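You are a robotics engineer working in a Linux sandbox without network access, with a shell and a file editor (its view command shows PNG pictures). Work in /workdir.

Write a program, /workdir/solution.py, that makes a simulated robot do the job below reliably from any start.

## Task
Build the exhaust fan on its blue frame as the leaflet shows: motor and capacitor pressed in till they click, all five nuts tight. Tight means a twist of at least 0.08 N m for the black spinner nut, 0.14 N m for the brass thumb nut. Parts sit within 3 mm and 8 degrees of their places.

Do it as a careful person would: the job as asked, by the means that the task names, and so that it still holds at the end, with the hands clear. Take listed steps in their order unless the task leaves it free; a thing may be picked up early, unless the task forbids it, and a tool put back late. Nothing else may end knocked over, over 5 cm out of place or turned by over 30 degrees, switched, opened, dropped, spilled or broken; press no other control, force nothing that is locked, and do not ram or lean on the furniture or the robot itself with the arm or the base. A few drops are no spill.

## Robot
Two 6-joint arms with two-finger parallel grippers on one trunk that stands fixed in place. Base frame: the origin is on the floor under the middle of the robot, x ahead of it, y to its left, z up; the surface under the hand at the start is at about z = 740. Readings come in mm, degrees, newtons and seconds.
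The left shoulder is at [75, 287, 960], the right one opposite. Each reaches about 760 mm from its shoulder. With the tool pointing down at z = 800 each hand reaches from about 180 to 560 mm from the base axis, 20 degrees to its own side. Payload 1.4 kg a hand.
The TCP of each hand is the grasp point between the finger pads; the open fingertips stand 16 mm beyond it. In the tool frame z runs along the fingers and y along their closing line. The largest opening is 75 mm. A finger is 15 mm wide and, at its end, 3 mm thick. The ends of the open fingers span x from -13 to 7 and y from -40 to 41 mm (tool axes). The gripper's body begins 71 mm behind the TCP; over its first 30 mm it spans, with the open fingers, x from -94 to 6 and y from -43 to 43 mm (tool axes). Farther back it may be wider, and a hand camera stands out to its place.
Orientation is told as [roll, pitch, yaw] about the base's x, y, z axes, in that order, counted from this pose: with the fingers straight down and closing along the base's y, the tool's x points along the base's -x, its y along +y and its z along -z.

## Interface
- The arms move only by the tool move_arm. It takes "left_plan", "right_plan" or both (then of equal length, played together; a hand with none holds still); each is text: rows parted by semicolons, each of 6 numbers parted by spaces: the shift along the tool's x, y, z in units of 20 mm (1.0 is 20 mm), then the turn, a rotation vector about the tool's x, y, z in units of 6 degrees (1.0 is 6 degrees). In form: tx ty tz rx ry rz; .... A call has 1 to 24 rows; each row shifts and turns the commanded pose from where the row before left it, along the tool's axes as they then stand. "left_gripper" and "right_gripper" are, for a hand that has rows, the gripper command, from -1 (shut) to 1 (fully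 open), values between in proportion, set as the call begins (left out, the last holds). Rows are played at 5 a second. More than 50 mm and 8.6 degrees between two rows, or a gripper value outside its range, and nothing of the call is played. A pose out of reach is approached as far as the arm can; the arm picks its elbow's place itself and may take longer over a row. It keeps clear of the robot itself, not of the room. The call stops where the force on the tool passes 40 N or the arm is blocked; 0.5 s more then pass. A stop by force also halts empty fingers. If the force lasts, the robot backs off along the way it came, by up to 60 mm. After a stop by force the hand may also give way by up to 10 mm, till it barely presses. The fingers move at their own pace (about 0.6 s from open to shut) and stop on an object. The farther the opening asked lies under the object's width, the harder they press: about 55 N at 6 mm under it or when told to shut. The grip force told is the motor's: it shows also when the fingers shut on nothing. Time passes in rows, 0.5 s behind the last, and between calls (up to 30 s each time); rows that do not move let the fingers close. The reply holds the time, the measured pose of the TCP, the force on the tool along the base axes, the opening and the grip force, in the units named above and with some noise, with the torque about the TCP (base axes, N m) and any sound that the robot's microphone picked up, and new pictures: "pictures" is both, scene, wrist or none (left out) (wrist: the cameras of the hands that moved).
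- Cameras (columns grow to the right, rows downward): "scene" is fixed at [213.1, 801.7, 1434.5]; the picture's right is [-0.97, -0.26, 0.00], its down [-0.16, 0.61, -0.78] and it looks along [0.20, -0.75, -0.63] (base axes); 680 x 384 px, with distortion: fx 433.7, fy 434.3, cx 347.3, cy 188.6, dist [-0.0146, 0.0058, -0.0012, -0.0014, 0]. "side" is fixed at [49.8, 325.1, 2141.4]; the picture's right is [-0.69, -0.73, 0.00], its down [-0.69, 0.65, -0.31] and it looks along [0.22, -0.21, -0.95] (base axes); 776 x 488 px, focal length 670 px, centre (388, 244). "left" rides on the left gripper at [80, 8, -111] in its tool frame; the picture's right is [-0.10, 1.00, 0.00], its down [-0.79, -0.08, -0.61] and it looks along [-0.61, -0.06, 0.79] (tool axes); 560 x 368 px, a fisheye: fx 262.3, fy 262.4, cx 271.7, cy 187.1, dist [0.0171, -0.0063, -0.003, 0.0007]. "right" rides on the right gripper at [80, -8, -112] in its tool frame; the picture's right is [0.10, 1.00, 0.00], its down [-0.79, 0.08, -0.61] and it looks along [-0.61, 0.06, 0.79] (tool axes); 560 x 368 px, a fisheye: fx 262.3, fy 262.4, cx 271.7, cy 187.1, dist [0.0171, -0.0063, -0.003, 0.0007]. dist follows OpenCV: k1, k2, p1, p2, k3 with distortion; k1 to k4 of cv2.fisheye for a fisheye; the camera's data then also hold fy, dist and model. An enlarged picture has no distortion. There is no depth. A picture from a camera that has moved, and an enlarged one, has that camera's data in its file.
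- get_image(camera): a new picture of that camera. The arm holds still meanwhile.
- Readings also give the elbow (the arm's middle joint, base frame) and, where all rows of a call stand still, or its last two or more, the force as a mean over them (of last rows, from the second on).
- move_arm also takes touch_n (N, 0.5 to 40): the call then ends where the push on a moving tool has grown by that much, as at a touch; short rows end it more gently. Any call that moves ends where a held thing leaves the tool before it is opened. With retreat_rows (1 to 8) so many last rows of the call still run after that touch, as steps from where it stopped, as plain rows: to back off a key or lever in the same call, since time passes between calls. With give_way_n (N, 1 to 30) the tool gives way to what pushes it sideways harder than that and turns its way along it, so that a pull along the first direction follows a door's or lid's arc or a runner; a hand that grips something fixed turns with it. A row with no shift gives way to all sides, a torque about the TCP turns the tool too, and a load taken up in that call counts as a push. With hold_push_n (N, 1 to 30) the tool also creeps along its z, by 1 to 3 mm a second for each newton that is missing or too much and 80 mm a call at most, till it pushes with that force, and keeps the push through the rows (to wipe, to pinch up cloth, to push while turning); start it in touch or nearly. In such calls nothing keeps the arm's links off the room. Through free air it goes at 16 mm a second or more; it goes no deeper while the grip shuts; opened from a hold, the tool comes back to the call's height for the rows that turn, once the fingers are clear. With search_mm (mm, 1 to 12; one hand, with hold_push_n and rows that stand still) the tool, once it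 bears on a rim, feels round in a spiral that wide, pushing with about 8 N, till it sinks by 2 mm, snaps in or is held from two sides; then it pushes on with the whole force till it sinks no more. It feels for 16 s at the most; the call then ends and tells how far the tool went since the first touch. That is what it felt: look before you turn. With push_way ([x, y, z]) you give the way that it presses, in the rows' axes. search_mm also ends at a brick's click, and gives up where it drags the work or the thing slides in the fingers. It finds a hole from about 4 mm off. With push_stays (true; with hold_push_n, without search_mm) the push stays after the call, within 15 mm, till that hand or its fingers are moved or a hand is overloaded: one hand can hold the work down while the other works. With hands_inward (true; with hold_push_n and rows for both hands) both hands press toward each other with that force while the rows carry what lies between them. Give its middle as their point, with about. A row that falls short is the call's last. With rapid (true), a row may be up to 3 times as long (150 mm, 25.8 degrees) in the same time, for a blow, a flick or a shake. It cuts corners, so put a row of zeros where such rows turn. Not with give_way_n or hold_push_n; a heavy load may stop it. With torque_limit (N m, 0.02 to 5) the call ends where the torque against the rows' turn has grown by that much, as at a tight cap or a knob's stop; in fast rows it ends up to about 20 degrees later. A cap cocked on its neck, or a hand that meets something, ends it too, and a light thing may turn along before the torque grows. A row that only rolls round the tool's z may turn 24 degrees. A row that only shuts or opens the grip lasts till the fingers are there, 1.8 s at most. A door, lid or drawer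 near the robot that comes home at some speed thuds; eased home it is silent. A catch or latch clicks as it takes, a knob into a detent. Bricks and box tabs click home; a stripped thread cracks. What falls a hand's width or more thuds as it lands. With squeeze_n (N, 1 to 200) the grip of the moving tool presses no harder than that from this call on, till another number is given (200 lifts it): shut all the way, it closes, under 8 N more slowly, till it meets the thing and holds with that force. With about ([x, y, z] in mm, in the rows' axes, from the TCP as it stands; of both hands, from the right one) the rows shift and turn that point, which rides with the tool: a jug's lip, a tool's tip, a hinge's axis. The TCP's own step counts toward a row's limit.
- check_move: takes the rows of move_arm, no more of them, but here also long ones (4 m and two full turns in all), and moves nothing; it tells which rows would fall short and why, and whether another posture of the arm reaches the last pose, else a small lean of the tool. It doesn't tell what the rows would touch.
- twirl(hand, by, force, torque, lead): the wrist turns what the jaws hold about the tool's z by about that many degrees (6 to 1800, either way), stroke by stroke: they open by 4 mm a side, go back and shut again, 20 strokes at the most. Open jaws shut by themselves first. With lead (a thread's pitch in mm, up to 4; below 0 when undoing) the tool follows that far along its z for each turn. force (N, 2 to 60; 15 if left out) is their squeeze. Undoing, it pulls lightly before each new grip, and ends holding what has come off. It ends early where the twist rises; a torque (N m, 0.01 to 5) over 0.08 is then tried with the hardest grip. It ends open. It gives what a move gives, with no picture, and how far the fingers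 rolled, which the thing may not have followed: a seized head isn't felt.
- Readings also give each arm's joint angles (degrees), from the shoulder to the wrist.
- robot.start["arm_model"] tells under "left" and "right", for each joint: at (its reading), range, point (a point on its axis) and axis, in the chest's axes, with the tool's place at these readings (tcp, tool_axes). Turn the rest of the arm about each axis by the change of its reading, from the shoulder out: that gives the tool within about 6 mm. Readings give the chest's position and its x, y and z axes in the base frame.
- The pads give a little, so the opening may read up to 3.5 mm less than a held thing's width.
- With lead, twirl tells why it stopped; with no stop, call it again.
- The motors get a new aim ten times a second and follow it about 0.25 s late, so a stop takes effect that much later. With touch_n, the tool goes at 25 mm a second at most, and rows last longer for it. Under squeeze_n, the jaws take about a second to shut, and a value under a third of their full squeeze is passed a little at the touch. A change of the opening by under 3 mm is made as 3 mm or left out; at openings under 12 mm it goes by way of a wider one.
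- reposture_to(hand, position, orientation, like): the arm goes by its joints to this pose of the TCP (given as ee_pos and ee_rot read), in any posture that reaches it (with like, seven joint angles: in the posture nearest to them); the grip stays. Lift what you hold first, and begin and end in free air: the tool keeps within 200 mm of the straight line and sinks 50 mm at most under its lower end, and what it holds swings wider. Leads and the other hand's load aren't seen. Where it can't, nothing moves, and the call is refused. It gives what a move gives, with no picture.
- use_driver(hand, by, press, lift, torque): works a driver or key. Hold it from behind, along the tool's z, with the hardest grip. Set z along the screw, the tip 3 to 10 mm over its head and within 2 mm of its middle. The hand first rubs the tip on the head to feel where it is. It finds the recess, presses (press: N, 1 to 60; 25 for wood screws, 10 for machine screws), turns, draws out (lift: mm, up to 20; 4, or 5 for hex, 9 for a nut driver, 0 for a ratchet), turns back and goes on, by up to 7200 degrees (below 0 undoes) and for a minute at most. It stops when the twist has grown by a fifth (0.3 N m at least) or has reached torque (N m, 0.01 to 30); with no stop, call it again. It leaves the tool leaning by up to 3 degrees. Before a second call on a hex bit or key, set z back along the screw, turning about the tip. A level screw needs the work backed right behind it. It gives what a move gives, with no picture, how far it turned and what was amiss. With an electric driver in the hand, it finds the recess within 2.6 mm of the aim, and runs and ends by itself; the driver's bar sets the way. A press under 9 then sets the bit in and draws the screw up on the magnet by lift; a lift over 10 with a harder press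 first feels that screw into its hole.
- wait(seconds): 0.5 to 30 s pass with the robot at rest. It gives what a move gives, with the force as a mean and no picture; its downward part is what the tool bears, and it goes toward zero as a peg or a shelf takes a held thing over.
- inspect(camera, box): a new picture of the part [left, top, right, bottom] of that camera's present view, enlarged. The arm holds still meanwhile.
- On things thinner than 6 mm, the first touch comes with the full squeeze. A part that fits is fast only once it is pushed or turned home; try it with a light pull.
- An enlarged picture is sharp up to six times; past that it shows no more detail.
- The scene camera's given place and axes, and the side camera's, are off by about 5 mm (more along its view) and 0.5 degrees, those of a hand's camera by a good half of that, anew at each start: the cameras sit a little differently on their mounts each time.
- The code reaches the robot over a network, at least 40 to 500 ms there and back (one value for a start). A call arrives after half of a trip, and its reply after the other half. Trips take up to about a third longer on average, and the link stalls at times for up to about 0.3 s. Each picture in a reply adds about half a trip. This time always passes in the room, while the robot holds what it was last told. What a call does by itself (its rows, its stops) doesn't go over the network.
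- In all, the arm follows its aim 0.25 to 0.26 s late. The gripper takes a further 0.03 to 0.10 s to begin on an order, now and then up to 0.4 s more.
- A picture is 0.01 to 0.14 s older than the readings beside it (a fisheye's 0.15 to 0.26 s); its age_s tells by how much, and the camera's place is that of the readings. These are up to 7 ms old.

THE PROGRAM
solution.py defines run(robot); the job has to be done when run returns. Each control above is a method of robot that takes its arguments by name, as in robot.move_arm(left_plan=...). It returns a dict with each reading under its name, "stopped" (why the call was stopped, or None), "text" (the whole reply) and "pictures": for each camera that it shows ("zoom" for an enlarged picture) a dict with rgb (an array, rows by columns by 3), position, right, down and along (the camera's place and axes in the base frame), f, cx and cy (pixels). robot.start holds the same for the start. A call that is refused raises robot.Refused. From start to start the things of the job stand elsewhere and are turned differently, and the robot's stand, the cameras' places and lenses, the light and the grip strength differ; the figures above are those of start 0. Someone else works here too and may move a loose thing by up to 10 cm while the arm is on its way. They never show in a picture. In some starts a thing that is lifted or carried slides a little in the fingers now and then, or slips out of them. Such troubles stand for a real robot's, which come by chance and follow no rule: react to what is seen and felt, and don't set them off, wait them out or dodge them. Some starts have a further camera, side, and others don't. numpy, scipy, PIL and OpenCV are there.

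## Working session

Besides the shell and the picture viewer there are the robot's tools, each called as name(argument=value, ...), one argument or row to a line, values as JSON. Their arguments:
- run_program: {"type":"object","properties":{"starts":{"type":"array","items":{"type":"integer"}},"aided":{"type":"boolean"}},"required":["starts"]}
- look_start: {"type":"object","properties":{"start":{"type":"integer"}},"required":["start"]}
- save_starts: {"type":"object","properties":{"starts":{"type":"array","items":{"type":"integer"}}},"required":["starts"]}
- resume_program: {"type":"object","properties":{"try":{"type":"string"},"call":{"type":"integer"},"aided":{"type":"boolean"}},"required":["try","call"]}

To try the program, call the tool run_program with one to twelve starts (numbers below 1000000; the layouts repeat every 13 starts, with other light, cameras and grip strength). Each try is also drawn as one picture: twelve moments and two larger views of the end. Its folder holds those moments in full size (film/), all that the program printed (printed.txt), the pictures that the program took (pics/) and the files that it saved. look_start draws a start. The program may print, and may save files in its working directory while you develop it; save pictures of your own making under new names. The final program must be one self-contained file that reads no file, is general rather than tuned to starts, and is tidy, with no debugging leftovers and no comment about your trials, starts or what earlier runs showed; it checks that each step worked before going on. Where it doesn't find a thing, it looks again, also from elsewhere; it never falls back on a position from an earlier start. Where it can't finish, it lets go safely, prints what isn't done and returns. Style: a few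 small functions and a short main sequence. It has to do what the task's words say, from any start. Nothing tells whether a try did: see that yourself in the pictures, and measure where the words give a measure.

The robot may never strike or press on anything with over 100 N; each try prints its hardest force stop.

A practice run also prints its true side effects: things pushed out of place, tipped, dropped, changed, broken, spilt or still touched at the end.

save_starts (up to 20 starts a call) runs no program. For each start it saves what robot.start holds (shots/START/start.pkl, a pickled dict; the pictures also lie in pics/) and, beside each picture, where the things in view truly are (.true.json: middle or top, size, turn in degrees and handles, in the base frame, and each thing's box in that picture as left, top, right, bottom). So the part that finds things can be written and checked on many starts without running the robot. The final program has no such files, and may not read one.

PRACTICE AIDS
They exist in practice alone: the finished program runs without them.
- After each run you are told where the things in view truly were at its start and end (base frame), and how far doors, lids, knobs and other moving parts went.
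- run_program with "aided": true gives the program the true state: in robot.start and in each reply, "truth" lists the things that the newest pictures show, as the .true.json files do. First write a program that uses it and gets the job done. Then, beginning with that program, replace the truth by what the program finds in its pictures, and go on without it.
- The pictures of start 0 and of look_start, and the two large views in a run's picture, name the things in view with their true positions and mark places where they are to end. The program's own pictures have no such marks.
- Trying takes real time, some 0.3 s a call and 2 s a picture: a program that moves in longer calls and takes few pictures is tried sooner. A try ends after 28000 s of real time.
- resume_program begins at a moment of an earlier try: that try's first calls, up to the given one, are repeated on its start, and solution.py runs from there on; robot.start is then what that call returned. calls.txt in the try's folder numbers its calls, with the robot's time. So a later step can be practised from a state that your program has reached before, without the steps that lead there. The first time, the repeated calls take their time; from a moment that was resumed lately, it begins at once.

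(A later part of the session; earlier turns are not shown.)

```bash
cd /workdir && cat src/40_vision.py src/45_recognise.py src/70_calibrate.py src/75_bench.py
```

```text
# ---------------------------------------------------------------- fitting shapes to pictures

LIGHT_AND_HUES = np.array([[0.3, 0.55, 0.15], [1.2, -1.2, 0], [0.6, 0.6, -1.2]], np.float32)


def camera_pose(picture):
    u, _, v = np.linalg.svd(np.array([picture["right"], picture["down"], picture["along"]]).T)
    return pose(picture["position"], u @ v)


def sample(image, pixels):
    pixels = np.asarray(pixels, np.float32)
    grid = pixels.reshape(len(pixels), -1, 2)
    values = cv2.remap(image, grid[..., 0], grid[..., 1], cv2.INTER_LINEAR, borderMode=cv2.BORDER_REPLICATE)
    return values.reshape(pixels.shape[:-1] + image.shape[2:])


class View:
    """A picture, the pose of its camera and the (shape, pose) pairs that block the sight."""

    def __init__(self, picture, camera, blockers=()):
        self.rgb, self.camera, self.blockers = picture["rgb"], camera, list(blockers)
        self.focal = np.array([picture["f"], picture.get("fy", picture["f"])])
        self.centre = np.array([picture["cx"], picture["cy"]])
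        self.fisheye = picture["dist"] if picture.get("model") == "fisheye" else None
        self.size = np.array(self.rgb.shape[1::-1])
        self.tones = cv2.GaussianBlur(self.rgb.astype(np.float32) @ LIGHT_AND_HUES.T, (0, 0), 1.0)

    @cached_property
    def colours(self):
        return colour_masks(self.rgb)

    @property
    def eye(self):
        return self.camera[:3, 3]

    def bent(self, angle):
        return angle * (1 + sum(k * angle ** (2 * i + 2) for i, k in enumerate(self.fisheye)))

    def pixels(self, points):
        p = carry(inverse(self.camera), np.atleast_2d(points))
        if self.fisheye is None:
            return self.centre + self.focal * p[:, :2] / np.maximum(p[:, 2:], 1)
        radius = np.hypot(p[:, :1], p[:, 1:2]) + 1e-9
        return self.centre + self.focal * p[:, :2] / radius * self.bent(np.arctan2(radius, p[:, 2:]))

    def shows(self, points, border=4):
        pixels = self.pixels(points)
        return ((pixels > border) & (pixels < self.size - 1 - border)).all(1)

    def scale(self, point):
        """Pixels to the mm at a point."""
        return self.focal[0] / norm(point - self.eye)

    def blocked(self, points, margin=0.8):
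        hidden = np.zeros(len(points), bool)
        for shape, place in self.blockers:
            back = inverse(place)
            hidden |= shape.hides(carry(back, points), carry(back, self.eye), margin)
        return hidden

    def edges_of(self, shape, place):
        """The shape's edge samples that are in sight, in its own axes."""
        eye = carry(inverse(place), self.eye)
        edges = shape.edges(eye)
        edges = edges[self.shows(carry(place, edges[:, :3]))]
        edges = edges[~shape.hides(edges[:, :3], eye, -0.08)]
        return edges[~self.blocked(carry(place, edges[:, :3]))]

    def across(self, edges):
        """Where edge samples fall in the picture, and the directions across them."""
        pixels = self.pixels(edges[:, :3])
        along = self.pixels(edges[:, :3] + 0.1 * edges[:, 3:]) - pixels
        return pixels, along[:, ::-1] * [1, -1] / (norm(along, 1)[:, None] + 1e-9)

    def nearest_steps(self, pixels, normals, spread):
        """For each pixel: how far along its normal the likeliest step in tone lies, and how clear it is."""
        steps = np.arange(-int(2 * spread) - 3, int(2 * spread) + 4)
        tones = np.mean([sample(self.tones, (pixels + side * normals[:, ::-1] * [1, -1])[:, None]
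                                + steps[:, None] * normals[:, None]) for side in (-1.5, 0, 1.5)], 0)
        slope = norm(tones[:, 2:] - tones[:, :-2], 2)
        before, here, after = slope[:, :-2], slope[:, 1:-1], slope[:, 2:]
        contrast = here / (tones[:, 2:-2, 0] + 25) * (here >= before) * (here > after)
        best = (np.minimum(contrast, 0.25) * np.exp(-0.5 * (steps[2:-2] / spread) ** 2)).argmax(1)
        at = np.arange(len(best)), best
        fraction = 0.5 * (before[at] - after[at]) / (before[at] - 2 * here[at] + after[at] - 1e-6)
        return steps[2:-2][best] + np.clip(fraction, -0.5, 0.5), np.clip((contrast[at] - 0.03) / 0.1, 0, 1)


def edge_errors(view, edges, place, spread):
    """Misses in pixels, their weights, and how they change with the pose."""
    edges = carry_edges(place, edges)
    pixels, normals = view.across(edges)
    misses, weights = view.nearest_steps(pixels, normals, spread)
    slopes = np.array([((view.pixels(edges[:, :3] + 0.05 * axis) - pixels) * normals).sum(1) / 0.05
                       for axis in np.eye(3)]).T
    return misses, weights, np.c_[slopes, np.radians(np.cross(edges[:, :3] - place[:3, 3], slopes))]


def fit(shape, guess, views, doubt, spread=8.0, start=None, axes=np.eye(3)):
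    """Draws the shape's edges onto those in the views. doubt: how far the guess may be off along and about the axes.
    Gives the pose and the share of the edges in sight that were met."""
    place = guess if start is None else start
    ways = np.kron(np.eye(2), axes) / doubt
    stiffness = ways @ ways.T
    schedule = [max(2.0, spread * 0.7 ** k) for k in range(int(np.log(spread / 2) / 0.36) + 4)]
    for step, width in enumerate(schedule):
        if step % 3 == 0:
            seen = [(view, view.edges_of(shape, place)) for view in views]
            seen = [(view, edges) for view, edges in seen if len(edges) > 8]
            if not seen:
                return guess, 0.0
        misses, clear, slopes = map(np.concatenate, zip(*(edge_errors(*pair, place, width) for pair in seen)))
        change, back = np.zeros(6), change_to(guess, place)
        for soft in width / np.array([1, 2, 3, 3]):
            weights = clear / (1 + ((misses - slopes @ change) / soft) ** 2) ** 2 * 16 / len(misses) / soft ** 2
            change = np.linalg.solve(slopes.T @ (slopes * weights[:, None]) + stiffness,
                                     slopes.T @ (weights * misses) + stiffness @ back)
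        place = moved(place, change)
    return place, float(np.mean(clear * (abs(misses - slopes @ change) < 1.2)))


def fit_well(shape, guess, view, doubt, spread, axes=np.eye(3)):
    """Like fit, but tries again from nearer, farther and beside, in case edges were taken for their neighbours."""
    best = fit(shape, guess, [view], doubt, spread, axes=axes)
    ray = carry(best[0], shape.middle) - view.eye
    for change in [-0.035 * ray, 0.035 * ray, *(1.2 * view.camera[:3, :2].T), *(-1.2 * view.camera[:3, :2].T)]:
        if 0.15 < best[1] < 0.75:
            other = fit(shape, guess, [view], doubt, 7, moved(best[0], np.r_[change, 0, 0, 0]), axes)
            best = max(best, other, key=lambda result: result[1])
    return best


def slide(shape, guesses, view, reach, cover=0.08, ways=np.eye(3)[:2]):
    """Slides each guess along the two ways, by up to reach mm, to where it meets the most edges and, with the weight
    cover, the least wood; best first."""
    scale = view.scale(carry(guesses[0], shape.middle))
    step = max(2.0, reach * scale / 14)
    tones = cv2.GaussianBlur(view.tones, (0, 0), step * 0.6)
    slopes = [cv2.Sobel(tones, -1, *order) * step / 8 / (tones[..., :1] + 25) for order in ((1, 0), (0, 1))]
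    covered = cv2.GaussianBlur(np.float32(~view.colours["wood"]), (0, 0), step * 0.6)
    ticks = np.arange(-int(reach * scale / step), int(reach * scale / step) + 1) * step
    shifts = np.array([s for s in itertools.product(ticks, ticks) if np.hypot(*s) <= reach * scale])
    results = []
    for guess in guesses:
        edges = view.edges_of(shape, guess)
        if len(edges) < 12:
            continue
        pixels, normals = view.across(carry_edges(guess, edges[::1 + len(edges) // 160]))
        dx, dy = (sample(slope, pixels + shifts[:, None]) for slope in slopes)
        across = norm(dx * normals[:, :1] + dy * normals[:, 1:], 2)
        along = norm(dx * normals[:, 1:] - dy * normals[:, :1], 2)
        scores = np.minimum(np.maximum(across - 1.5 * along, 0), 0.12).mean(1)
        body = view.pixels(carry(guess, shape.points[::1 + len(shape.points) // 120]))
        scores += cover * sample(covered, body + shifts[:, None]).mean(1)
        middle = carry(guess, shape.middle)
        per_mm = (view.pixels(middle + ways) - view.pixels(middle)).T
        results.append((scores.max(), moved(guess, np.linalg.solve(per_mm, shifts[scores.argmax()]) @ ways)))
    return [place for _, place in sorted(results, key=lambda result: -result[0])]


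def ground_points(view, pixels, height):
    """Where the rays through the pixels meet a level plane."""
    flat = (np.atleast_2d(pixels) - view.centre) / view.focal
    if view.fisheye is None:
        rays = np.c_[flat, np.ones(len(flat))]
    else:
        radius = norm(flat, 1)[:, None] + 1e-9
        angles = np.linspace(0, 1.5, 200)
        angle = np.interp(radius, view.bent(angles), angles)
        rays = np.c_[flat / radius * np.sin(angle), np.cos(angle)]
    rays = rays @ view.camera[:3, :3].T
    return view.eye + rays * ((height - view.eye[2]) / np.minimum(rays[:, 2], -1e-3))[:, None]


def colour_masks(rgb):
    """Which pixels have each of the parts' colours."""
    rgb = cv2.GaussianBlur(rgb.astype(np.float32), (0, 0), 0.7) + 4
    red, blue = np.log(rgb[..., 0] / rgb[..., 1]), np.log(rgb[..., 2] / rgb[..., 1])
    light = rgb.mean(2)
    hue, depth = np.degrees(np.arctan2(-blue, red)), np.hypot(red, blue)
    wood = (hue > 32) & (hue < 72) & (depth > 0.25) & (depth < 0.68)
    light = light / (np.median(light[wood]) if wood.mean() > 0.05 else 95)
    plain = (red - blue < 0.3) & (abs(red) < 0.18) & (abs(blue) < 0.2)
    return {"blue": (blue > 0.17) & (red < -0.15), "red": (depth > 0.55) & (abs(hue) < 28),
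            "orange": (depth > 0.65) & (hue > 32) & (hue < 58), "yellow": (depth > 0.7) & (hue > 62) & (hue < 105),
            "white": plain & (light > 1.2), "grey": plain & (light > 0.45), "black": (red - blue < 0.4) & (light < 0.8),
            "wood": wood}


def white_balance(rgb):
    """The gains that give the table in a picture its usual colour."""
    wood = np.median(rgb[colour_masks(rgb)["wood"]] + 4.0, 0)
    return np.clip(np.nan_to_num(np.exp([0.25, 0, -0.3]) * wood[1] / wood, nan=1), 0.9, 1.1)


def blobs(mask):
    """The pixels of each patch, the largest first."""
    count, labels, stats, _ = cv2.connectedComponentsWithStats(mask.astype(np.uint8))
    order = [k for k in 1 + np.argsort(-stats[1:, cv2.CC_STAT_AREA]) if stats[k, cv2.CC_STAT_AREA] >= 6]
    return [np.argwhere(labels == k)[:, ::-1].astype(float) for k in order[:60]]


# ---------------------------------------------------------------- recognising parts

KEY_POINTS = np.array(list(itertools.product((-5.9, -3, 3, 5.9), (-27, -32, -34.9), (5, 12, 19, 22.1))))


def in_sight(view, shape, place, points):
    """Which of a shape's own points the view shows."""
    outer = carry(place, points)
    return ~shape.hides(points, carry(inverse(place), view.eye), -0.08) & view.shows(outer) & ~view.blocked(outer)


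def has_colour(view, colour, points):
    columns, rows = view.pixels(points).round().astype(int).T
    return view.colours[colour][rows, columns] if len(points) else np.zeros(0, bool)


def colour_share(view, kind, place):
    points = carry(place, kind.paint[in_sight(view, kind.shape, place, kind.paint)])
    return np.mean(np.r_[has_colour(view, kind.colour, points), 0.7])


def key_turned_right(view, place):
    """The motor spun about its shaft so that its key, screws and label lie on those in the view."""
    marks, blur = np.vstack(MOTOR.shape.marks), max(2, 0.6 * view.scale(place[:3, 3]))

    def score(guess):
        edges = carry_edges(guess, marks[in_sight(view, MOTOR.shape, guess, marks[:, :3])])
        misses, clear = view.nearest_steps(*view.across(edges), blur) if len(edges) else (0, 0)
        orange = has_colour(view, "orange", carry(guess, KEY_POINTS[in_sight(view, MOTOR.shape, guess, KEY_POINTS)]))
        sunk = max(0, place[2, 3] - 27 - carry(guess, KEY_POINTS)[:, 2].min())
        return np.sum(clear * np.exp(-0.5 * (misses / blur) ** 2) - 0.35) + 2 * np.sum(orange - 0.5) - 3 * sunk
    return max((place @ spun(spin) for spin in range(0, 360, 3)), key=score)


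def label_evidence(view, place):
    """Above zero if the capacitor's label, with its print and its two rims, is at the end where the pose has it."""
    heights = np.arange(3, 37.01, 0.25)
    toward = bearing(carry(inverse(place), view.eye))
    angles = np.radians(toward + np.arange(-60, 61, 4))
    points = carry(place, [(10.1 * np.cos(a), 10.1 * np.sin(a), z) for z in heights for a in angles])
    light = sample(view.tones, view.pixels(points).reshape(len(heights), -1, 2))[..., 0]
    light[(view.blocked(points, 1.5) | ~view.shows(points)).reshape(light.shape)] = np.nan
    light = np.ma.masked_invalid(light)
    printed = (light < 0.55 * np.ma.median(light)).filled(False).sum(1)
    bend = abs(np.ma.median((2 * light[3:-3] - light[:-6] - light[6:]) / np.ma.median(light), 1)).filled(0)

    def marks(z):
        rims = sum(bend[abs(z[3:-3] - rim) < 0.8].max() for rim in (17.85, 33.85))
        return min(printed[z > 23].sum() / 40, 3) + 30 * rims
    return marks(heights) - marks(40 - heights)


def turned_over(kind, place):
    return place @ pose(2 * kind.shape.middle[2] * UP, turn(x=180))


def resting_poses(kind, view, pixel, floor):
    """The ways in which a part could rest on a floor so that its colour shows at the pixel."""
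    for tilt in kind.tilts:
        level = tilt in (0, 180)
        step = 12 if kind.shape.reach < 30 else 6
        for yaw in range(0, 360, step) if not level else range(0, 90, step) if kind.symmetry == 90 else [0]:
            place = pose(rotation=turn(z=yaw) @ turn(y=tilt))
            heights = carry(place, kind.shape.points)[:, 2]
            anchor = carry(place, 76 * UP if kind is SPACER and level else kind.paint.mean(0))
            place[:3, 3] = ground_points(view, pixel, floor + anchor[2] - heights.min())[0] - anchor
            yield place


def fit_resting(shape, guess, view, spread, thorough=False):
    tilt = angle_between(guess[:3, 2], UP)
    rolling, tipping = (0.7, 0.7) if tilt < 3 or tilt > 177 else (8, 1.5) if abs(tilt - 90) < 5 else (8, 8)
    doubt, axes = [10, 10, 2.5, rolling, tipping, 8], turn(z=bearing(guess[:3, 2]))
    return fit_well(shape, guess, view, doubt, spread, axes) if thorough else fit(shape, guess, [view], doubt, spread, axes=axes)


def examine(kind, view, guesses, reach):
    """The pose near one of the guesses that fits the view best, and a mark from 0 to 1."""
    shape, best = MOTOR_BODY if kind is MOTOR else kind.shape, (None, 0.0)
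    for tilt in {round(angle_between(guess[:3, 2], UP)) for guess in guesses}:
        alike = [guess for guess in guesses if round(angle_between(guess[:3, 2], UP)) == tilt]
        starts = slide(shape, alike, view, reach)[:4] + alike * (len(alike) == 1)
        rough = [fit_resting(shape, start, view, max(12, 3 * view.scale(start[:3, 3]))) for start in starts]
        for place, _ in sorted(rough, key=lambda result: -result[1])[:2]:
            place, share = fit_resting(shape, place, view, 5, True)
            if kind is MOTOR:
                place, share = fit_resting(kind.shape, key_turned_right(view, place), view, 6, True)
                share *= 1 if view.shows(carry(place, [90 * UP]))[0] else 0.7
            if kind is CAPACITOR and share > 0.3 and label_evidence(view, place) < 0:
                place, share = fit_resting(shape, turned_over(kind, place), view, 4)
            mark = share * min(1, 0.6 + colour_share(view, kind, place) * 0.8) * (0.9 if tilt > 170 else 1)
            if mark > best[1]:
                best = place, mark
    return best


# ---------------------------------------------------------------- calibration

CALIBRATION_LOOKS = [(300, 0, 0), (280, 55, 10), (380, 0, 25), (290, -55, 10), (270, 0, 35), (400, -25, 0)]
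SEARCH_SPOTS = [(480, 80, TABLE), (420, -120, TABLE), (400, 250, TABLE)]
ERROR_SIZES = np.array([1, 1, 1.5, 5, 2, 3, 2, 2, 2, 0.4, 0.4, 0.4])


def find_mount(hand):
    """Finds where the camera sits on the hand, from the outline of the fingers."""
    tool = hand.tool
    view = hand.zoom(carry(tool, [(7, -hand.opening / 2 - 14, -20), (7, hand.opening / 2 + 14, -20), (0, 0, 30)]))
    view.camera, view.blockers = hand.mount, []
    outline = finger_outline(hand.opening)
    doubt = [6, 6, 6, 0.02, 0.02, 0.02]
    guesses = [pose(unit(hand.mount[:3, 3]) * depth) for depth in (-8, -4, 0, 4, 8)]
    fingers, share = max((fit(outline, pose(), [view], doubt, 8, start) for start in slide(outline, guesses, view, 14, 0)),
                         key=lambda result: result[1])
    if share > 0.6:
        hand.mount = inverse(fingers) @ hand.mount
    return share > 0.6


def sight_frame(hand, near, yaws, reach):
    """The frame's pose in the camera's axes, found while the arm's errors are still unknown."""
    view = hand.zoom(near + [(x, y, 40) for x in (-85 - reach, 85 + reach) for y in (-85 - reach, 85 + reach)])
    starts = slide(FRAME.shape, [pose(near, turn(z=yaw)) for yaw in yaws], view, reach + 15)[:6]
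    doubt = [40, 40, 40, 8, 8, 10]
    rough = max((fit(FRAME.shape, start, [view], doubt, 16) for start in starts), key=lambda result: result[1])[0]
    place, share = max((fit(FRAME.shape, rough @ spun(90 * k), [view], doubt, 8) for k in range(4)),
                       key=lambda result: result[1])
    return inverse(view.camera) @ place if share > 0.6 else None


def blue_spot(hand):
    """The middle of the largest blue patch on the table that the camera shows."""
    view = hand.wide_view()
    for pixels in blobs(view.colours["blue"]):
        points = ground_points(view, pixels, TABLE + 5)
        middle = (np.percentile(points, 3, 0) + np.percentile(points, 97, 0)) / 2
        if 200 < middle[0] < 800 and abs(middle[1]) < 450 and 70 < np.ptp(points[:, :2], axis=0).min() < 320:
            return middle - 5 * UP
    return None


def solve_errors(hands, stations):
    """Finds the arms' errors that make the sightings of each station agree on one frame lying flat there.
    Gives the frame's last pose, and by how much the sightings of that miss it."""
    def places(station):
        return [hand.camera_at(hand.corrected(angles)) @ seen for hand, angles, seen in station]

    def misses(values):
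        for k, hand in enumerate(hands):
            hand.errors = values[12 * k:12 * k + 12]
        flats = [pose((x, y, TABLE), turn(z=yaw)) for x, y, yaw in values[24:].reshape(-1, 3)]
        changes = [change_to(place, flat) for station, flat in zip(stations, flats) for place in places(station)]
        return flats[-1], np.array(changes) / [1, 1, 1, 0.25, 0.25, 0.25]

    firsts = [places(station)[0] for station in stations]
    start = np.concatenate([hand.errors for hand in hands] + [[*place[:2, 3], bearing(place[:, 0])] for place in firsts])
    best = least_squares(lambda v: np.r_[misses(v)[1].ravel(), v[:24] / np.tile(ERROR_SIZES, 2)], start,
                         loss="soft_l1", f_scale=2).x
    frame, left_over = misses(best)
    return frame, norm(left_over[-len(stations[-1]):], 1).max()


def calibrate(bench):
    """Looks at the frame from several sides with each hand, to learn the errors of its joints and camera."""
    hands, frame, station = bench.hands, bench.frame.place, []
    for hand, other in (hands, hands[::-1]):
        park(other)
        mounted, own = False, 0
        for attempt in range(14):
            distance, twist, slant = CALIBRATION_LOOKS[attempt % len(CALIBRATION_LOOKS)]
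            lost = frame is None or (attempt > 1 and not own)
            look(hand, SEARCH_SPOTS[attempt % 3] if lost else frame[:3, 3], distance + (0 if own else 70), twist, slant)
            mounted = mounted or find_mount(hand)
            seen = sight_frame(hand, frame[:3, 3], [bearing(frame[:, 0])], 15) if own else None
            if seen is None:
                spot = blue_spot(hand)
                seen = None if spot is None else sight_frame(hand, spot, range(0, 90, 6), 25)
            if seen is None or not mounted:
                continue
            station, own = station + [(hand, hand.angles, seen)], own + 1
            frame, miss = solve_errors(hands, bench.stations + [station])
            if miss > 10:  # the frame has been moved: only the newest sighting still holds
                station, own = station[-1:], 1
                frame, _ = solve_errors(hands, bench.stations + [station])
            if own == len(CALIBRATION_LOOKS):
                break
        if own < 3:
            raise Trouble("the frame was not found")
    bench.stations.append(station)
    bench.put(bench.frame, frame)


# ---------------------------------------------------------------- what stands on the table

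CELL, CORNER, CELLS = 2.0, np.array([0.0, -700.0]), (450, 700)
MARGINS = (1, 3, 5, 10)  # in cells


def cells_of(points):
    cells = np.clip(((points[..., :2] - CORNER) / CELL).round().astype(int), 0, np.array(CELLS) - 1)
    return cells[..., 0], cells[..., 1]


def depth_in(mask):
    return cv2.distanceTransform(mask.astype(np.uint8), cv2.DIST_L2, 5)


def disc(radius):
    return cv2.getStructuringElement(cv2.MORPH_ELLIPSE, (2 * int(radius) + 1,) * 2)


GROUND = np.stack([*(np.indices(CELLS) * CELL + CORNER[:, None, None]), np.full(CELLS, TABLE)], -1)
ROBOT_HEIGHTS = np.select([GROUND[..., 0] < 100, GROUND[..., 0] < 170], [1240, 852], TABLE)  # its posts and its deck


class Bench:
    """The hands, the frame, the board and the parts, as last seen."""

    def __init__(self, hands):
        self.hands, self.frame, self.board, self.parts = hands, Part(FRAME, None), None, []
        self.stations = []  # the sightings from which the hands are calibrated
        self.bare = np.zeros(CELLS, bool)  # where the table's top has been seen

    @property
    def things(self):
        return [self.frame] + self.parts + ([self.board] if self.board else [])

    @property
    def built(self):
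        return [part for part in self.parts if part.seat is not None]

    def loose(self, kind):
        return [part for part in self.parts if part.kind is kind and part.seat is None]

    def built_in(self, kind):
        return next((part for part in self.built if part.kind is kind), None)

    def put(self, thing, place):
        thing.place = place
        for part in self.built if thing is self.frame else []:
            part.place = place @ part.seat

    def heights(self, *without):
        """A map of how high the things stand. Where the table ends at the back, the leaflet leans."""
        leaflet = np.minimum(1.5 * CELL * depth_in(~self.bare), 250) * (GROUND[..., 0] > 570)
        heights = (ROBOT_HEIGHTS + leaflet).astype(np.float32)
        for thing in self.things:
            if thing not in without and thing.held is None:
                points = carry(thing.place, thing.shape.fine_points).astype(np.float32)
                np.maximum.at(heights, cells_of(points), points[:, 2])
        return heights

    def reliefs(self, *without):
        """The map of heights, with the things grown by each of the margins."""
        heights = self.heights(*without)
        return [cv2.dilate(heights, disc(margin)) for margin in MARGINS]

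    def floor(self, point):
        on_board = self.board and BOARD.shape.distance(carry(inverse(self.board.place), [[*point[:2], TABLE + 4]]))[0] < 0
        return TABLE + (8 if on_board else 0)

    def blockers(self, *without):
        return [(thing.shape, thing.place) for thing in self.things
                if thing not in without and thing.held is None and thing.kind is not BOARD]

    def room(self, *without):
        """A map of how far it is to the nearest thing, step or edge."""
        heights = self.heights(*without)
        return sum(depth_in(self.bare & (abs(heights - level) < 1)) for level in (TABLE, TABLE + 8)) * CELL
```

```bash
cd /workdir && cat src/78_plan.py src/80_survey.py
```

```text
# ---------------------------------------------------------------- choosing grips and routes

FINGERTIP = 16.3
SPINS = np.arange(0, 360, 10)
NEVER = 1e6


@dataclass
class Grips:
    """Ways to hold a kind of part: one row for each style, one column for each spin about the part's axis."""
    tools: np.ndarray  # the tool's poses in the part's axes
    widths: np.ndarray
    leans: np.ndarray  # of the fingers from the part's axis
    costs: np.ndarray


@dataclass
class Plan:
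    hand: Hand
    part: Part
    choice: tuple  # the style and the spin of the grip
    goal: np.ndarray  # where the part is to go
    final: bool

    @property
    def grip(self):
        return grips_for(self.part.kind).tools[self.choice]

    @property
    def width(self):
        return grips_for(self.part.kind).widths[self.choice[0]]

    @property
    def opening(self):
        return opening_for(self.part.kind, self.width)


def opening_for(kind, width):
    return min(FULLY_OPEN, width + 2 * kind.room)


@cache
def finger_points(opening):
    tip, root = (Shape(Block(piece)) for piece in (FINGER_TIP, FINGER_ROOT))
    points = np.vstack([tip.points, root.points[::3]]) + [0, opening / 2, 0]
    return np.vstack([points, points * [1, -1, 1]])


BODY_POINTS = np.vstack([point for shape in (PALM, CAMERA) for point in (shape.skin(19), shape.points[::40])])


def spread(tools, points):
    """The points of a hand at each of a stack of tool poses."""
    return points @ tools[:, :3, :3].transpose(0, 2, 1) + tools[:, None, :3, 3]


@cache
def grips_for(kind):
    def pinch(z, overreach, axes):
        return pose((0, kind.pinch_aside, z), axes) @ pose((0, 0, overreach - FINGERTIP))

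    most = 150 if len(kind.tilts) > 1 else 50
    styles = [(pinch(z, overreach, tool_axes(0, lean)), kind.width, lean, rank + abs(lean) / 25)
              for rank, (z, overreach) in enumerate(kind.pinches) for lean in range(-most, most + 1, 5)]
    length = 2 * kind.shape.middle[2]
    if 90 in kind.tilts and length < 60:
        styles += [(pinch(length / 2, 5, turn(x=way) @ FINGERS_DOWN), length, 90, 6) for way in (90, -90)]
    tools = np.array([[spun(spin) @ style[0] for spin in SPINS] for style in styles])
    widths, leans, costs = (np.array(column, float) for column in list(zip(*styles))[1:])
    costs = np.repeat(costs[:, None], len(SPINS), 1)
    period = kind.symmetry // 10 or 1
    for row, width in enumerate(widths):
        fingers = finger_points(opening_for(kind, width))
        gaps = [kind.shape.distance(spread(tools[row, :period], points).reshape(-1, 3)).reshape(period, -1).min(1)
                for points in (fingers[fingers[:, 2] > -5], fingers[fingers[:, 2] <= -5], BODY_POINTS)]
        clear = (gaps[0] > 1) & (gaps[1] > 3) & (gaps[2] > 9)
        costs[row] += np.tile(np.where(clear, 0, NEVER), len(SPINS) // period)
    if kind.pinch_aside:
        costs[:, SPINS % 90 != 0] = NEVER
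    return Grips(tools, widths, leans, costs)


def grip_costs(hand, kind, place, reliefs, rise=40):
    """What each grip costs for a part at a place, when the hand comes down from the given rise."""
    grips = grips_for(kind)
    tools = place @ grips.tools
    rows, columns = np.nonzero((grips.costs < NEVER) & (tools[..., 2, 2] < -0.52) & (abs(tools[..., 2, 1]) < 0.66))
    tools = tools[rows, columns]
    slack = np.minimum(hand.slack(tools), hand.slack(pose(rise * UP) @ tools))
    costs = np.full(grips.costs.shape, NEVER)
    for width in set(grips.widths):
        chosen = (slack > 4) & (grips.widths[rows] == width)
        fingers, body = (spread(tools[chosen], points) for points in (finger_points(opening_for(kind, width)), BODY_POINTS))
        at_fingers, at_body = cells_of(fingers), cells_of(body)
        tight = [(fingers[..., 2] - relief[at_fingers]).min(1) < 1.4 for relief in reliefs]
        tight += [(body[..., 2] - relief[at_body]).min(1) < gap for relief, gap in zip(reliefs[2:], (3, 12))]
        costs[rows[chosen], columns[chosen]] = np.dot([NEVER, 6, 2, 0.7, NEVER, 3], tight) + np.maximum(
            30 - slack[chosen], 0) ** 2 / 100
    return costs + grips.costs + 8 * abs((place @ grips.tools)[..., 2, 1])


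def lying(place):
    """The rotation of a part laid down with its top toward x."""
    over = place[:3, :3] if abs(place[2, 2]) < 0.7 else turn(y=90)
    return turn(z=-bearing(over[:, 2])) @ over


def resting(kind, spot, rotation):
    return pose(spot - UP * (kind.shape.points @ rotation[2]).min(), rotation) @ pose(-kind.shape.middle * [0, 0, rotation[2, 2] < 0.7])


def free_spots(bench, part, keep_clear=None):
    """Some places, well apart, where the part could be set down."""
    room = bench.room(part) * (1 if keep_clear is None else ~keep_clear(GROUND))
    room = depth_in(room > 0) * CELL - part.shape.reach
    room[(abs(GROUND[..., 1]) > 330) | (GROUND[..., 0] > 600)] = 0
    spots = []
    for x, y in itertools.product((280, 400, 500), (-240, -120, 0, 120, 240)):
        scores = np.minimum(room, 35) - 0.2 * norm(GROUND[..., :2] - (x, y), 2) - NEVER * (room < 8)
        spot = GROUND.reshape(-1, 3)[scores.argmax()].copy()
        if scores.max() > -NEVER / 2 and all(norm(spot[:2] - other[:2]) > 60 for other in spots):
            spots.append(np.r_[spot[:2], bench.floor(spot)])
    return spots


def cheapest(starts, ends, symmetry):
    """The best grip for going from one table of costs to another: its cost, hand, style, spin and further spin."""
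    shifts = range(0, len(SPINS), symmetry // 10 or 1)
    total = starts + np.min([np.roll(ends, -shift, -1) for shift in shifts], 0)
    hand, style, spin = np.unravel_index(total.argmin(), total.shape)
    shift = min(shifts, key=lambda shift: ends[hand, style, (spin + shift) % len(SPINS)])
    return total.min(), hand, style, spin, shift


def plan_move(bench, part, goals, symmetry, rise=40, dislike=lambda hand, tools: 0, keep_clear=None):
    """The first move of the best route that takes the part to one of the goals, by way of free spots if need be.
    dislike gives further costs for the tool's poses at a goal."""
    kind, reliefs, grips = part.kind, bench.reliefs(part), grips_for(part.kind)

    def costs_at(place, rise=40):
        return np.array([grip_costs(hand, kind, place, reliefs, rise) for hand in bench.hands])

    def options(start, targets):
        for place, ends, freedom, rest in targets:
            cost, *choice = cheapest(start, ends, freedom)
            yield cost + rest, place, rest == 0, choice

    def best(start, targets):
        return min(options(start, targets), key=lambda option: option[0])

    targets = [(goal, costs_at(goal, rise) + [dislike(hand, goal @ grips.tools) + 0 * grips.costs for hand in bench.hands],
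                symmetry, 0) for goal in goals]
    here = costs_at(part.place)
    if best(here, targets)[0] > 12:
        spots = free_spots(bench, part, keep_clear)
        stages = [[resting(kind, spot, np.eye(3)) for spot in spots]]
        if part.tilt > 20:
            stages.append([resting(kind, spot, turn(z=yaw) @ lying(part.place)) for spot in spots for yaw in range(0, 360, 30)])
        for stage, freedom in zip(stages, (0, kind.symmetry)):
            tables = [(place, costs_at(place)) for place in stage]
            onward = [(place, table, freedom, 8 + best(table, targets)[0]) for place, table in tables]
            targets += sorted(onward, key=lambda target: target[3])[:16]
    cost, place, final, (hand, style, spin, shift) = best(here, targets)
    if cost >= NEVER:
        raise Trouble("no grip takes the %s to its place" % kind.name)
    return Plan(bench.hands[hand], part, (style, spin), place @ spun(SPINS[shift]), final)


def plan_unloading(bench, plan):
    """The plan with a free spot for its goal, where the part is to rest the way it did before."""
    part, reliefs = plan.part, bench.reliefs(plan.part)
    goals = [resting(part.kind, spot, turn(z=yaw) @ part.place[:3, :3])
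             for spot in free_spots(bench, part) for yaw in range(0, 360, 30)] + [part.place]
    costs = [grip_costs(plan.hand, part.kind, goal, reliefs)[plan.choice] for goal in goals]
    return Plan(plan.hand, part, plan.choice, goals[np.argmin(np.add(costs, 20 * (np.arange(len(goals)) == len(goals) - 1)))], False)


# ---------------------------------------------------------------- finding the parts

SURVEY_SPOTS = [(320, 280), (570, 250), (540, 30), (310, 30), (330, -130), (290, -310), (470, -300), (650, -290), (570, -120)]
SURVEY_LOOKS = [(330, 0, 0), (290, 50, 15), (400, -50, 0)]
LIKELY, SURE = 0.42, 0.62
SEED_COLOURS = [("white",), ("blue",), ("red",), ("grey", "black"), ("yellow",)]


@dataclass
class Find:
    part: Part
    mark: float
    eye: np.ndarray


def around(points, reach):
    return np.vstack([points + reach * way for way in np.r_[np.eye(3), -np.eye(3)]])


def table_pixels(view):
    """The pixels that show the table's top or things that lie on it."""
    _, labels, stats, _ = cv2.connectedComponentsWithStats(view.colours["wood"].astype(np.uint8), connectivity=4)
    wood = view.colours["wood"] & (stats[labels, cv2.CC_STAT_AREA] > 1500)
    return depth_in(depth_in(~np.pad(wood, 80)) < 70)[80:-80, 80:-80] > 72


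def note_bare(bench, view, table):
    points = GROUND[(norm(GROUND - view.eye, 2) < 520) & (GROUND[..., 0] > 170)]
    points = points[view.shows(points)]
    columns, rows = view.pixels(points).round().astype(int).T
    bench.bare[cells_of(points[table[rows, columns]])] = True


def patches(view, mask):
    """The near patches of a mask that no known thing accounts for: for each a point behind it, and its size."""
    mask = np.zeros(mask.shape, np.uint8)
    mask[rows, columns] = ~view.blocked(ground_points(view, np.c_[columns, rows], TABLE), 3)
    for pixels in blobs(cv2.morphologyEx(mask, cv2.MORPH_OPEN, disc(2))):
        centre, radius = cv2.minEnclosingCircle(pixels.astype(np.float32))
        point = ground_points(view, (pixels.mean(0) + centre) / 2, TABLE)[0]
        if norm(point - view.eye) < 470 and abs(point[1]) < 520 and view.shows(point[None], min(radius, 25))[0]:
            yield point, (2 * radius + 1) / view.scale(point)


def clash(a, b):
    return norm(a.middle - b.middle) < 14 or min(
        one.shape.distance(carry(inverse(one.place), [other.middle]))[0] for one, other in ((a, b), (b, a))) < 2


def best_of(bench, finds, least):
    """The best marked finds that don't overlap, and no more of a kind than there are."""
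    chosen = []
    for find in sorted(finds, key=lambda find: -find.mark):
        parts = bench.built + [other.part for other in chosen]
        if (find.mark > least and sum(part.kind is find.part.kind for part in parts) < find.part.kind.count
                and not any(clash(part, find.part) for part in parts)):
            chosen.append(find)
    return chosen


def lacking(bench):
    return [kind for kind in LOOSE_KINDS if sum(part.kind is kind for part in bench.parts) < kind.count]


def wood_around(view, part):
    """How much of the ground in sight right round a part is wood."""
    outline = cv2.convexHull(view.pixels(part.points).astype(np.int32))
    away = depth_in(cv2.fillConvexPoly(np.ones(view.size[::-1], np.uint8), outline, 0)) / view.scale(part.middle)
    pixels = np.argwhere((away > 3) & (away < 7))[::9, ::-1]
    pixels = pixels[~view.blocked(ground_points(view, pixels, TABLE), 2)] if len(pixels) else pixels
    return np.mean(np.r_[view.colours["wood"][pixels[:, 1], pixels[:, 0]], 1])


def identify(bench, hand, kinds, point):
    """Tries each of the kinds on what lies before a point of the table."""
    reach = max(kind.shape.reach for kind in kinds)
    view = hand.zoom(around(point[None], 1.25 * reach + 30))
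    view.blockers += bench.blockers()
    for kind in kinds:
        floor = bench.floor(point) if bench.board or kind is not SPACER else TABLE + 8
        guesses = list(resting_poses(kind, view, view.pixels(point)[0], floor))
        place, mark = examine(kind, view, guesses, 9 + kind.shape.reach / 2.5)
        if mark > LIKELY and Part(kind, place).tilt > 20:  # any straight edge looks a little like a lying part
            mark *= np.clip(2 * wood_around(view, Part(kind, place)) - 0.5, 0.4, 0.85 if kind is SPACER else 1)
        if mark > LIKELY:
            yield Find(Part(kind, place), mark, view.eye)


def scan(bench, hand, finds):
    """Examines the coloured patches in view that may be parts not yet surely found."""
    view = hand.wide_view()
    table = table_pixels(view)
    note_bare(bench, view, table)
    for colours in SEED_COLOURS:
        view.blockers = hand.view_blockers() + bench.blockers()
        for point, size in patches(view, table & np.any([view.colours[colour] for colour in colours], 0)):
            view.blockers = bench.blockers()
            kinds = [kind for kind in lacking(bench) if kind.colour in colours and kind.patch[0] < size < kind.patch[1]]
            if kinds and not view.blocked(point[None], 1)[0]:
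                finds += identify(bench, hand, kinds, point)
                bench.parts = bench.built + [find.part for find in best_of(bench, finds, SURE)]


def make_way(bench, hand):
    for other in bench.hands:
        if other is not hand:
            park(other)


def look_with_nearer_hand(bench, point, *how):
    hand = bench.hands[0 if point[1] > 0 else 1]
    make_way(bench, hand)
    look(hand, (*point[:2], TABLE), *how)
    return hand


def find_board(bench):
    """Fits the board on whose pegs the spacers come."""
    feet = np.array([part.place[:3, 3] for part in bench.loose(SPACER)]).reshape(-1, 3)
    if not bench.board and not len(feet):
        return
    guess = bench.board.place if bench.board else pose(np.r_[np.median(feet, 0)[:2] - (45, 0), TABLE])
    hand = look_with_nearer_hand(bench, guess[:3, 3], 330)
    view = hand.zoom(around(carry(guess, BOARD.shape.points[::7]), 30))
    view.blockers += bench.blockers()
    bench.board = Part(BOARD, refit(BOARD.shape, guess, [view], 45, 21, [10, 10, 1, 0.3, 0.3, 6])[0])


def survey(bench):
    """Finds all loose parts anew; what is missing after one round is sought from other sides."""
    finds = []
    for how in SURVEY_LOOKS:
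        bench.parts = bench.built + [find.part for find in best_of(bench, finds, SURE)]
        for spot in SURVEY_SPOTS:
            if lacking(bench) or not bench.board:
                scan(bench, look_with_nearer_hand(bench, spot, *how), finds)
        bench.parts = bench.built + [find.part for find in best_of(bench, finds, LIKELY)]
        if not lacking(bench):
            break
    find_board(bench)
    for find in best_of(bench, finds, LIKELY):
        part, ray = find.part, find.eye - find.part.middle
        part.place = moved(part.place, ray / ray[2] * (bench.floor(part.middle) - part.points[:, 2].min()))
        bench.bare |= norm(GROUND[..., :2] - part.middle[:2], 2) < min(part.shape.reach, 50) + 15 * (part.middle[0] > 500)
```

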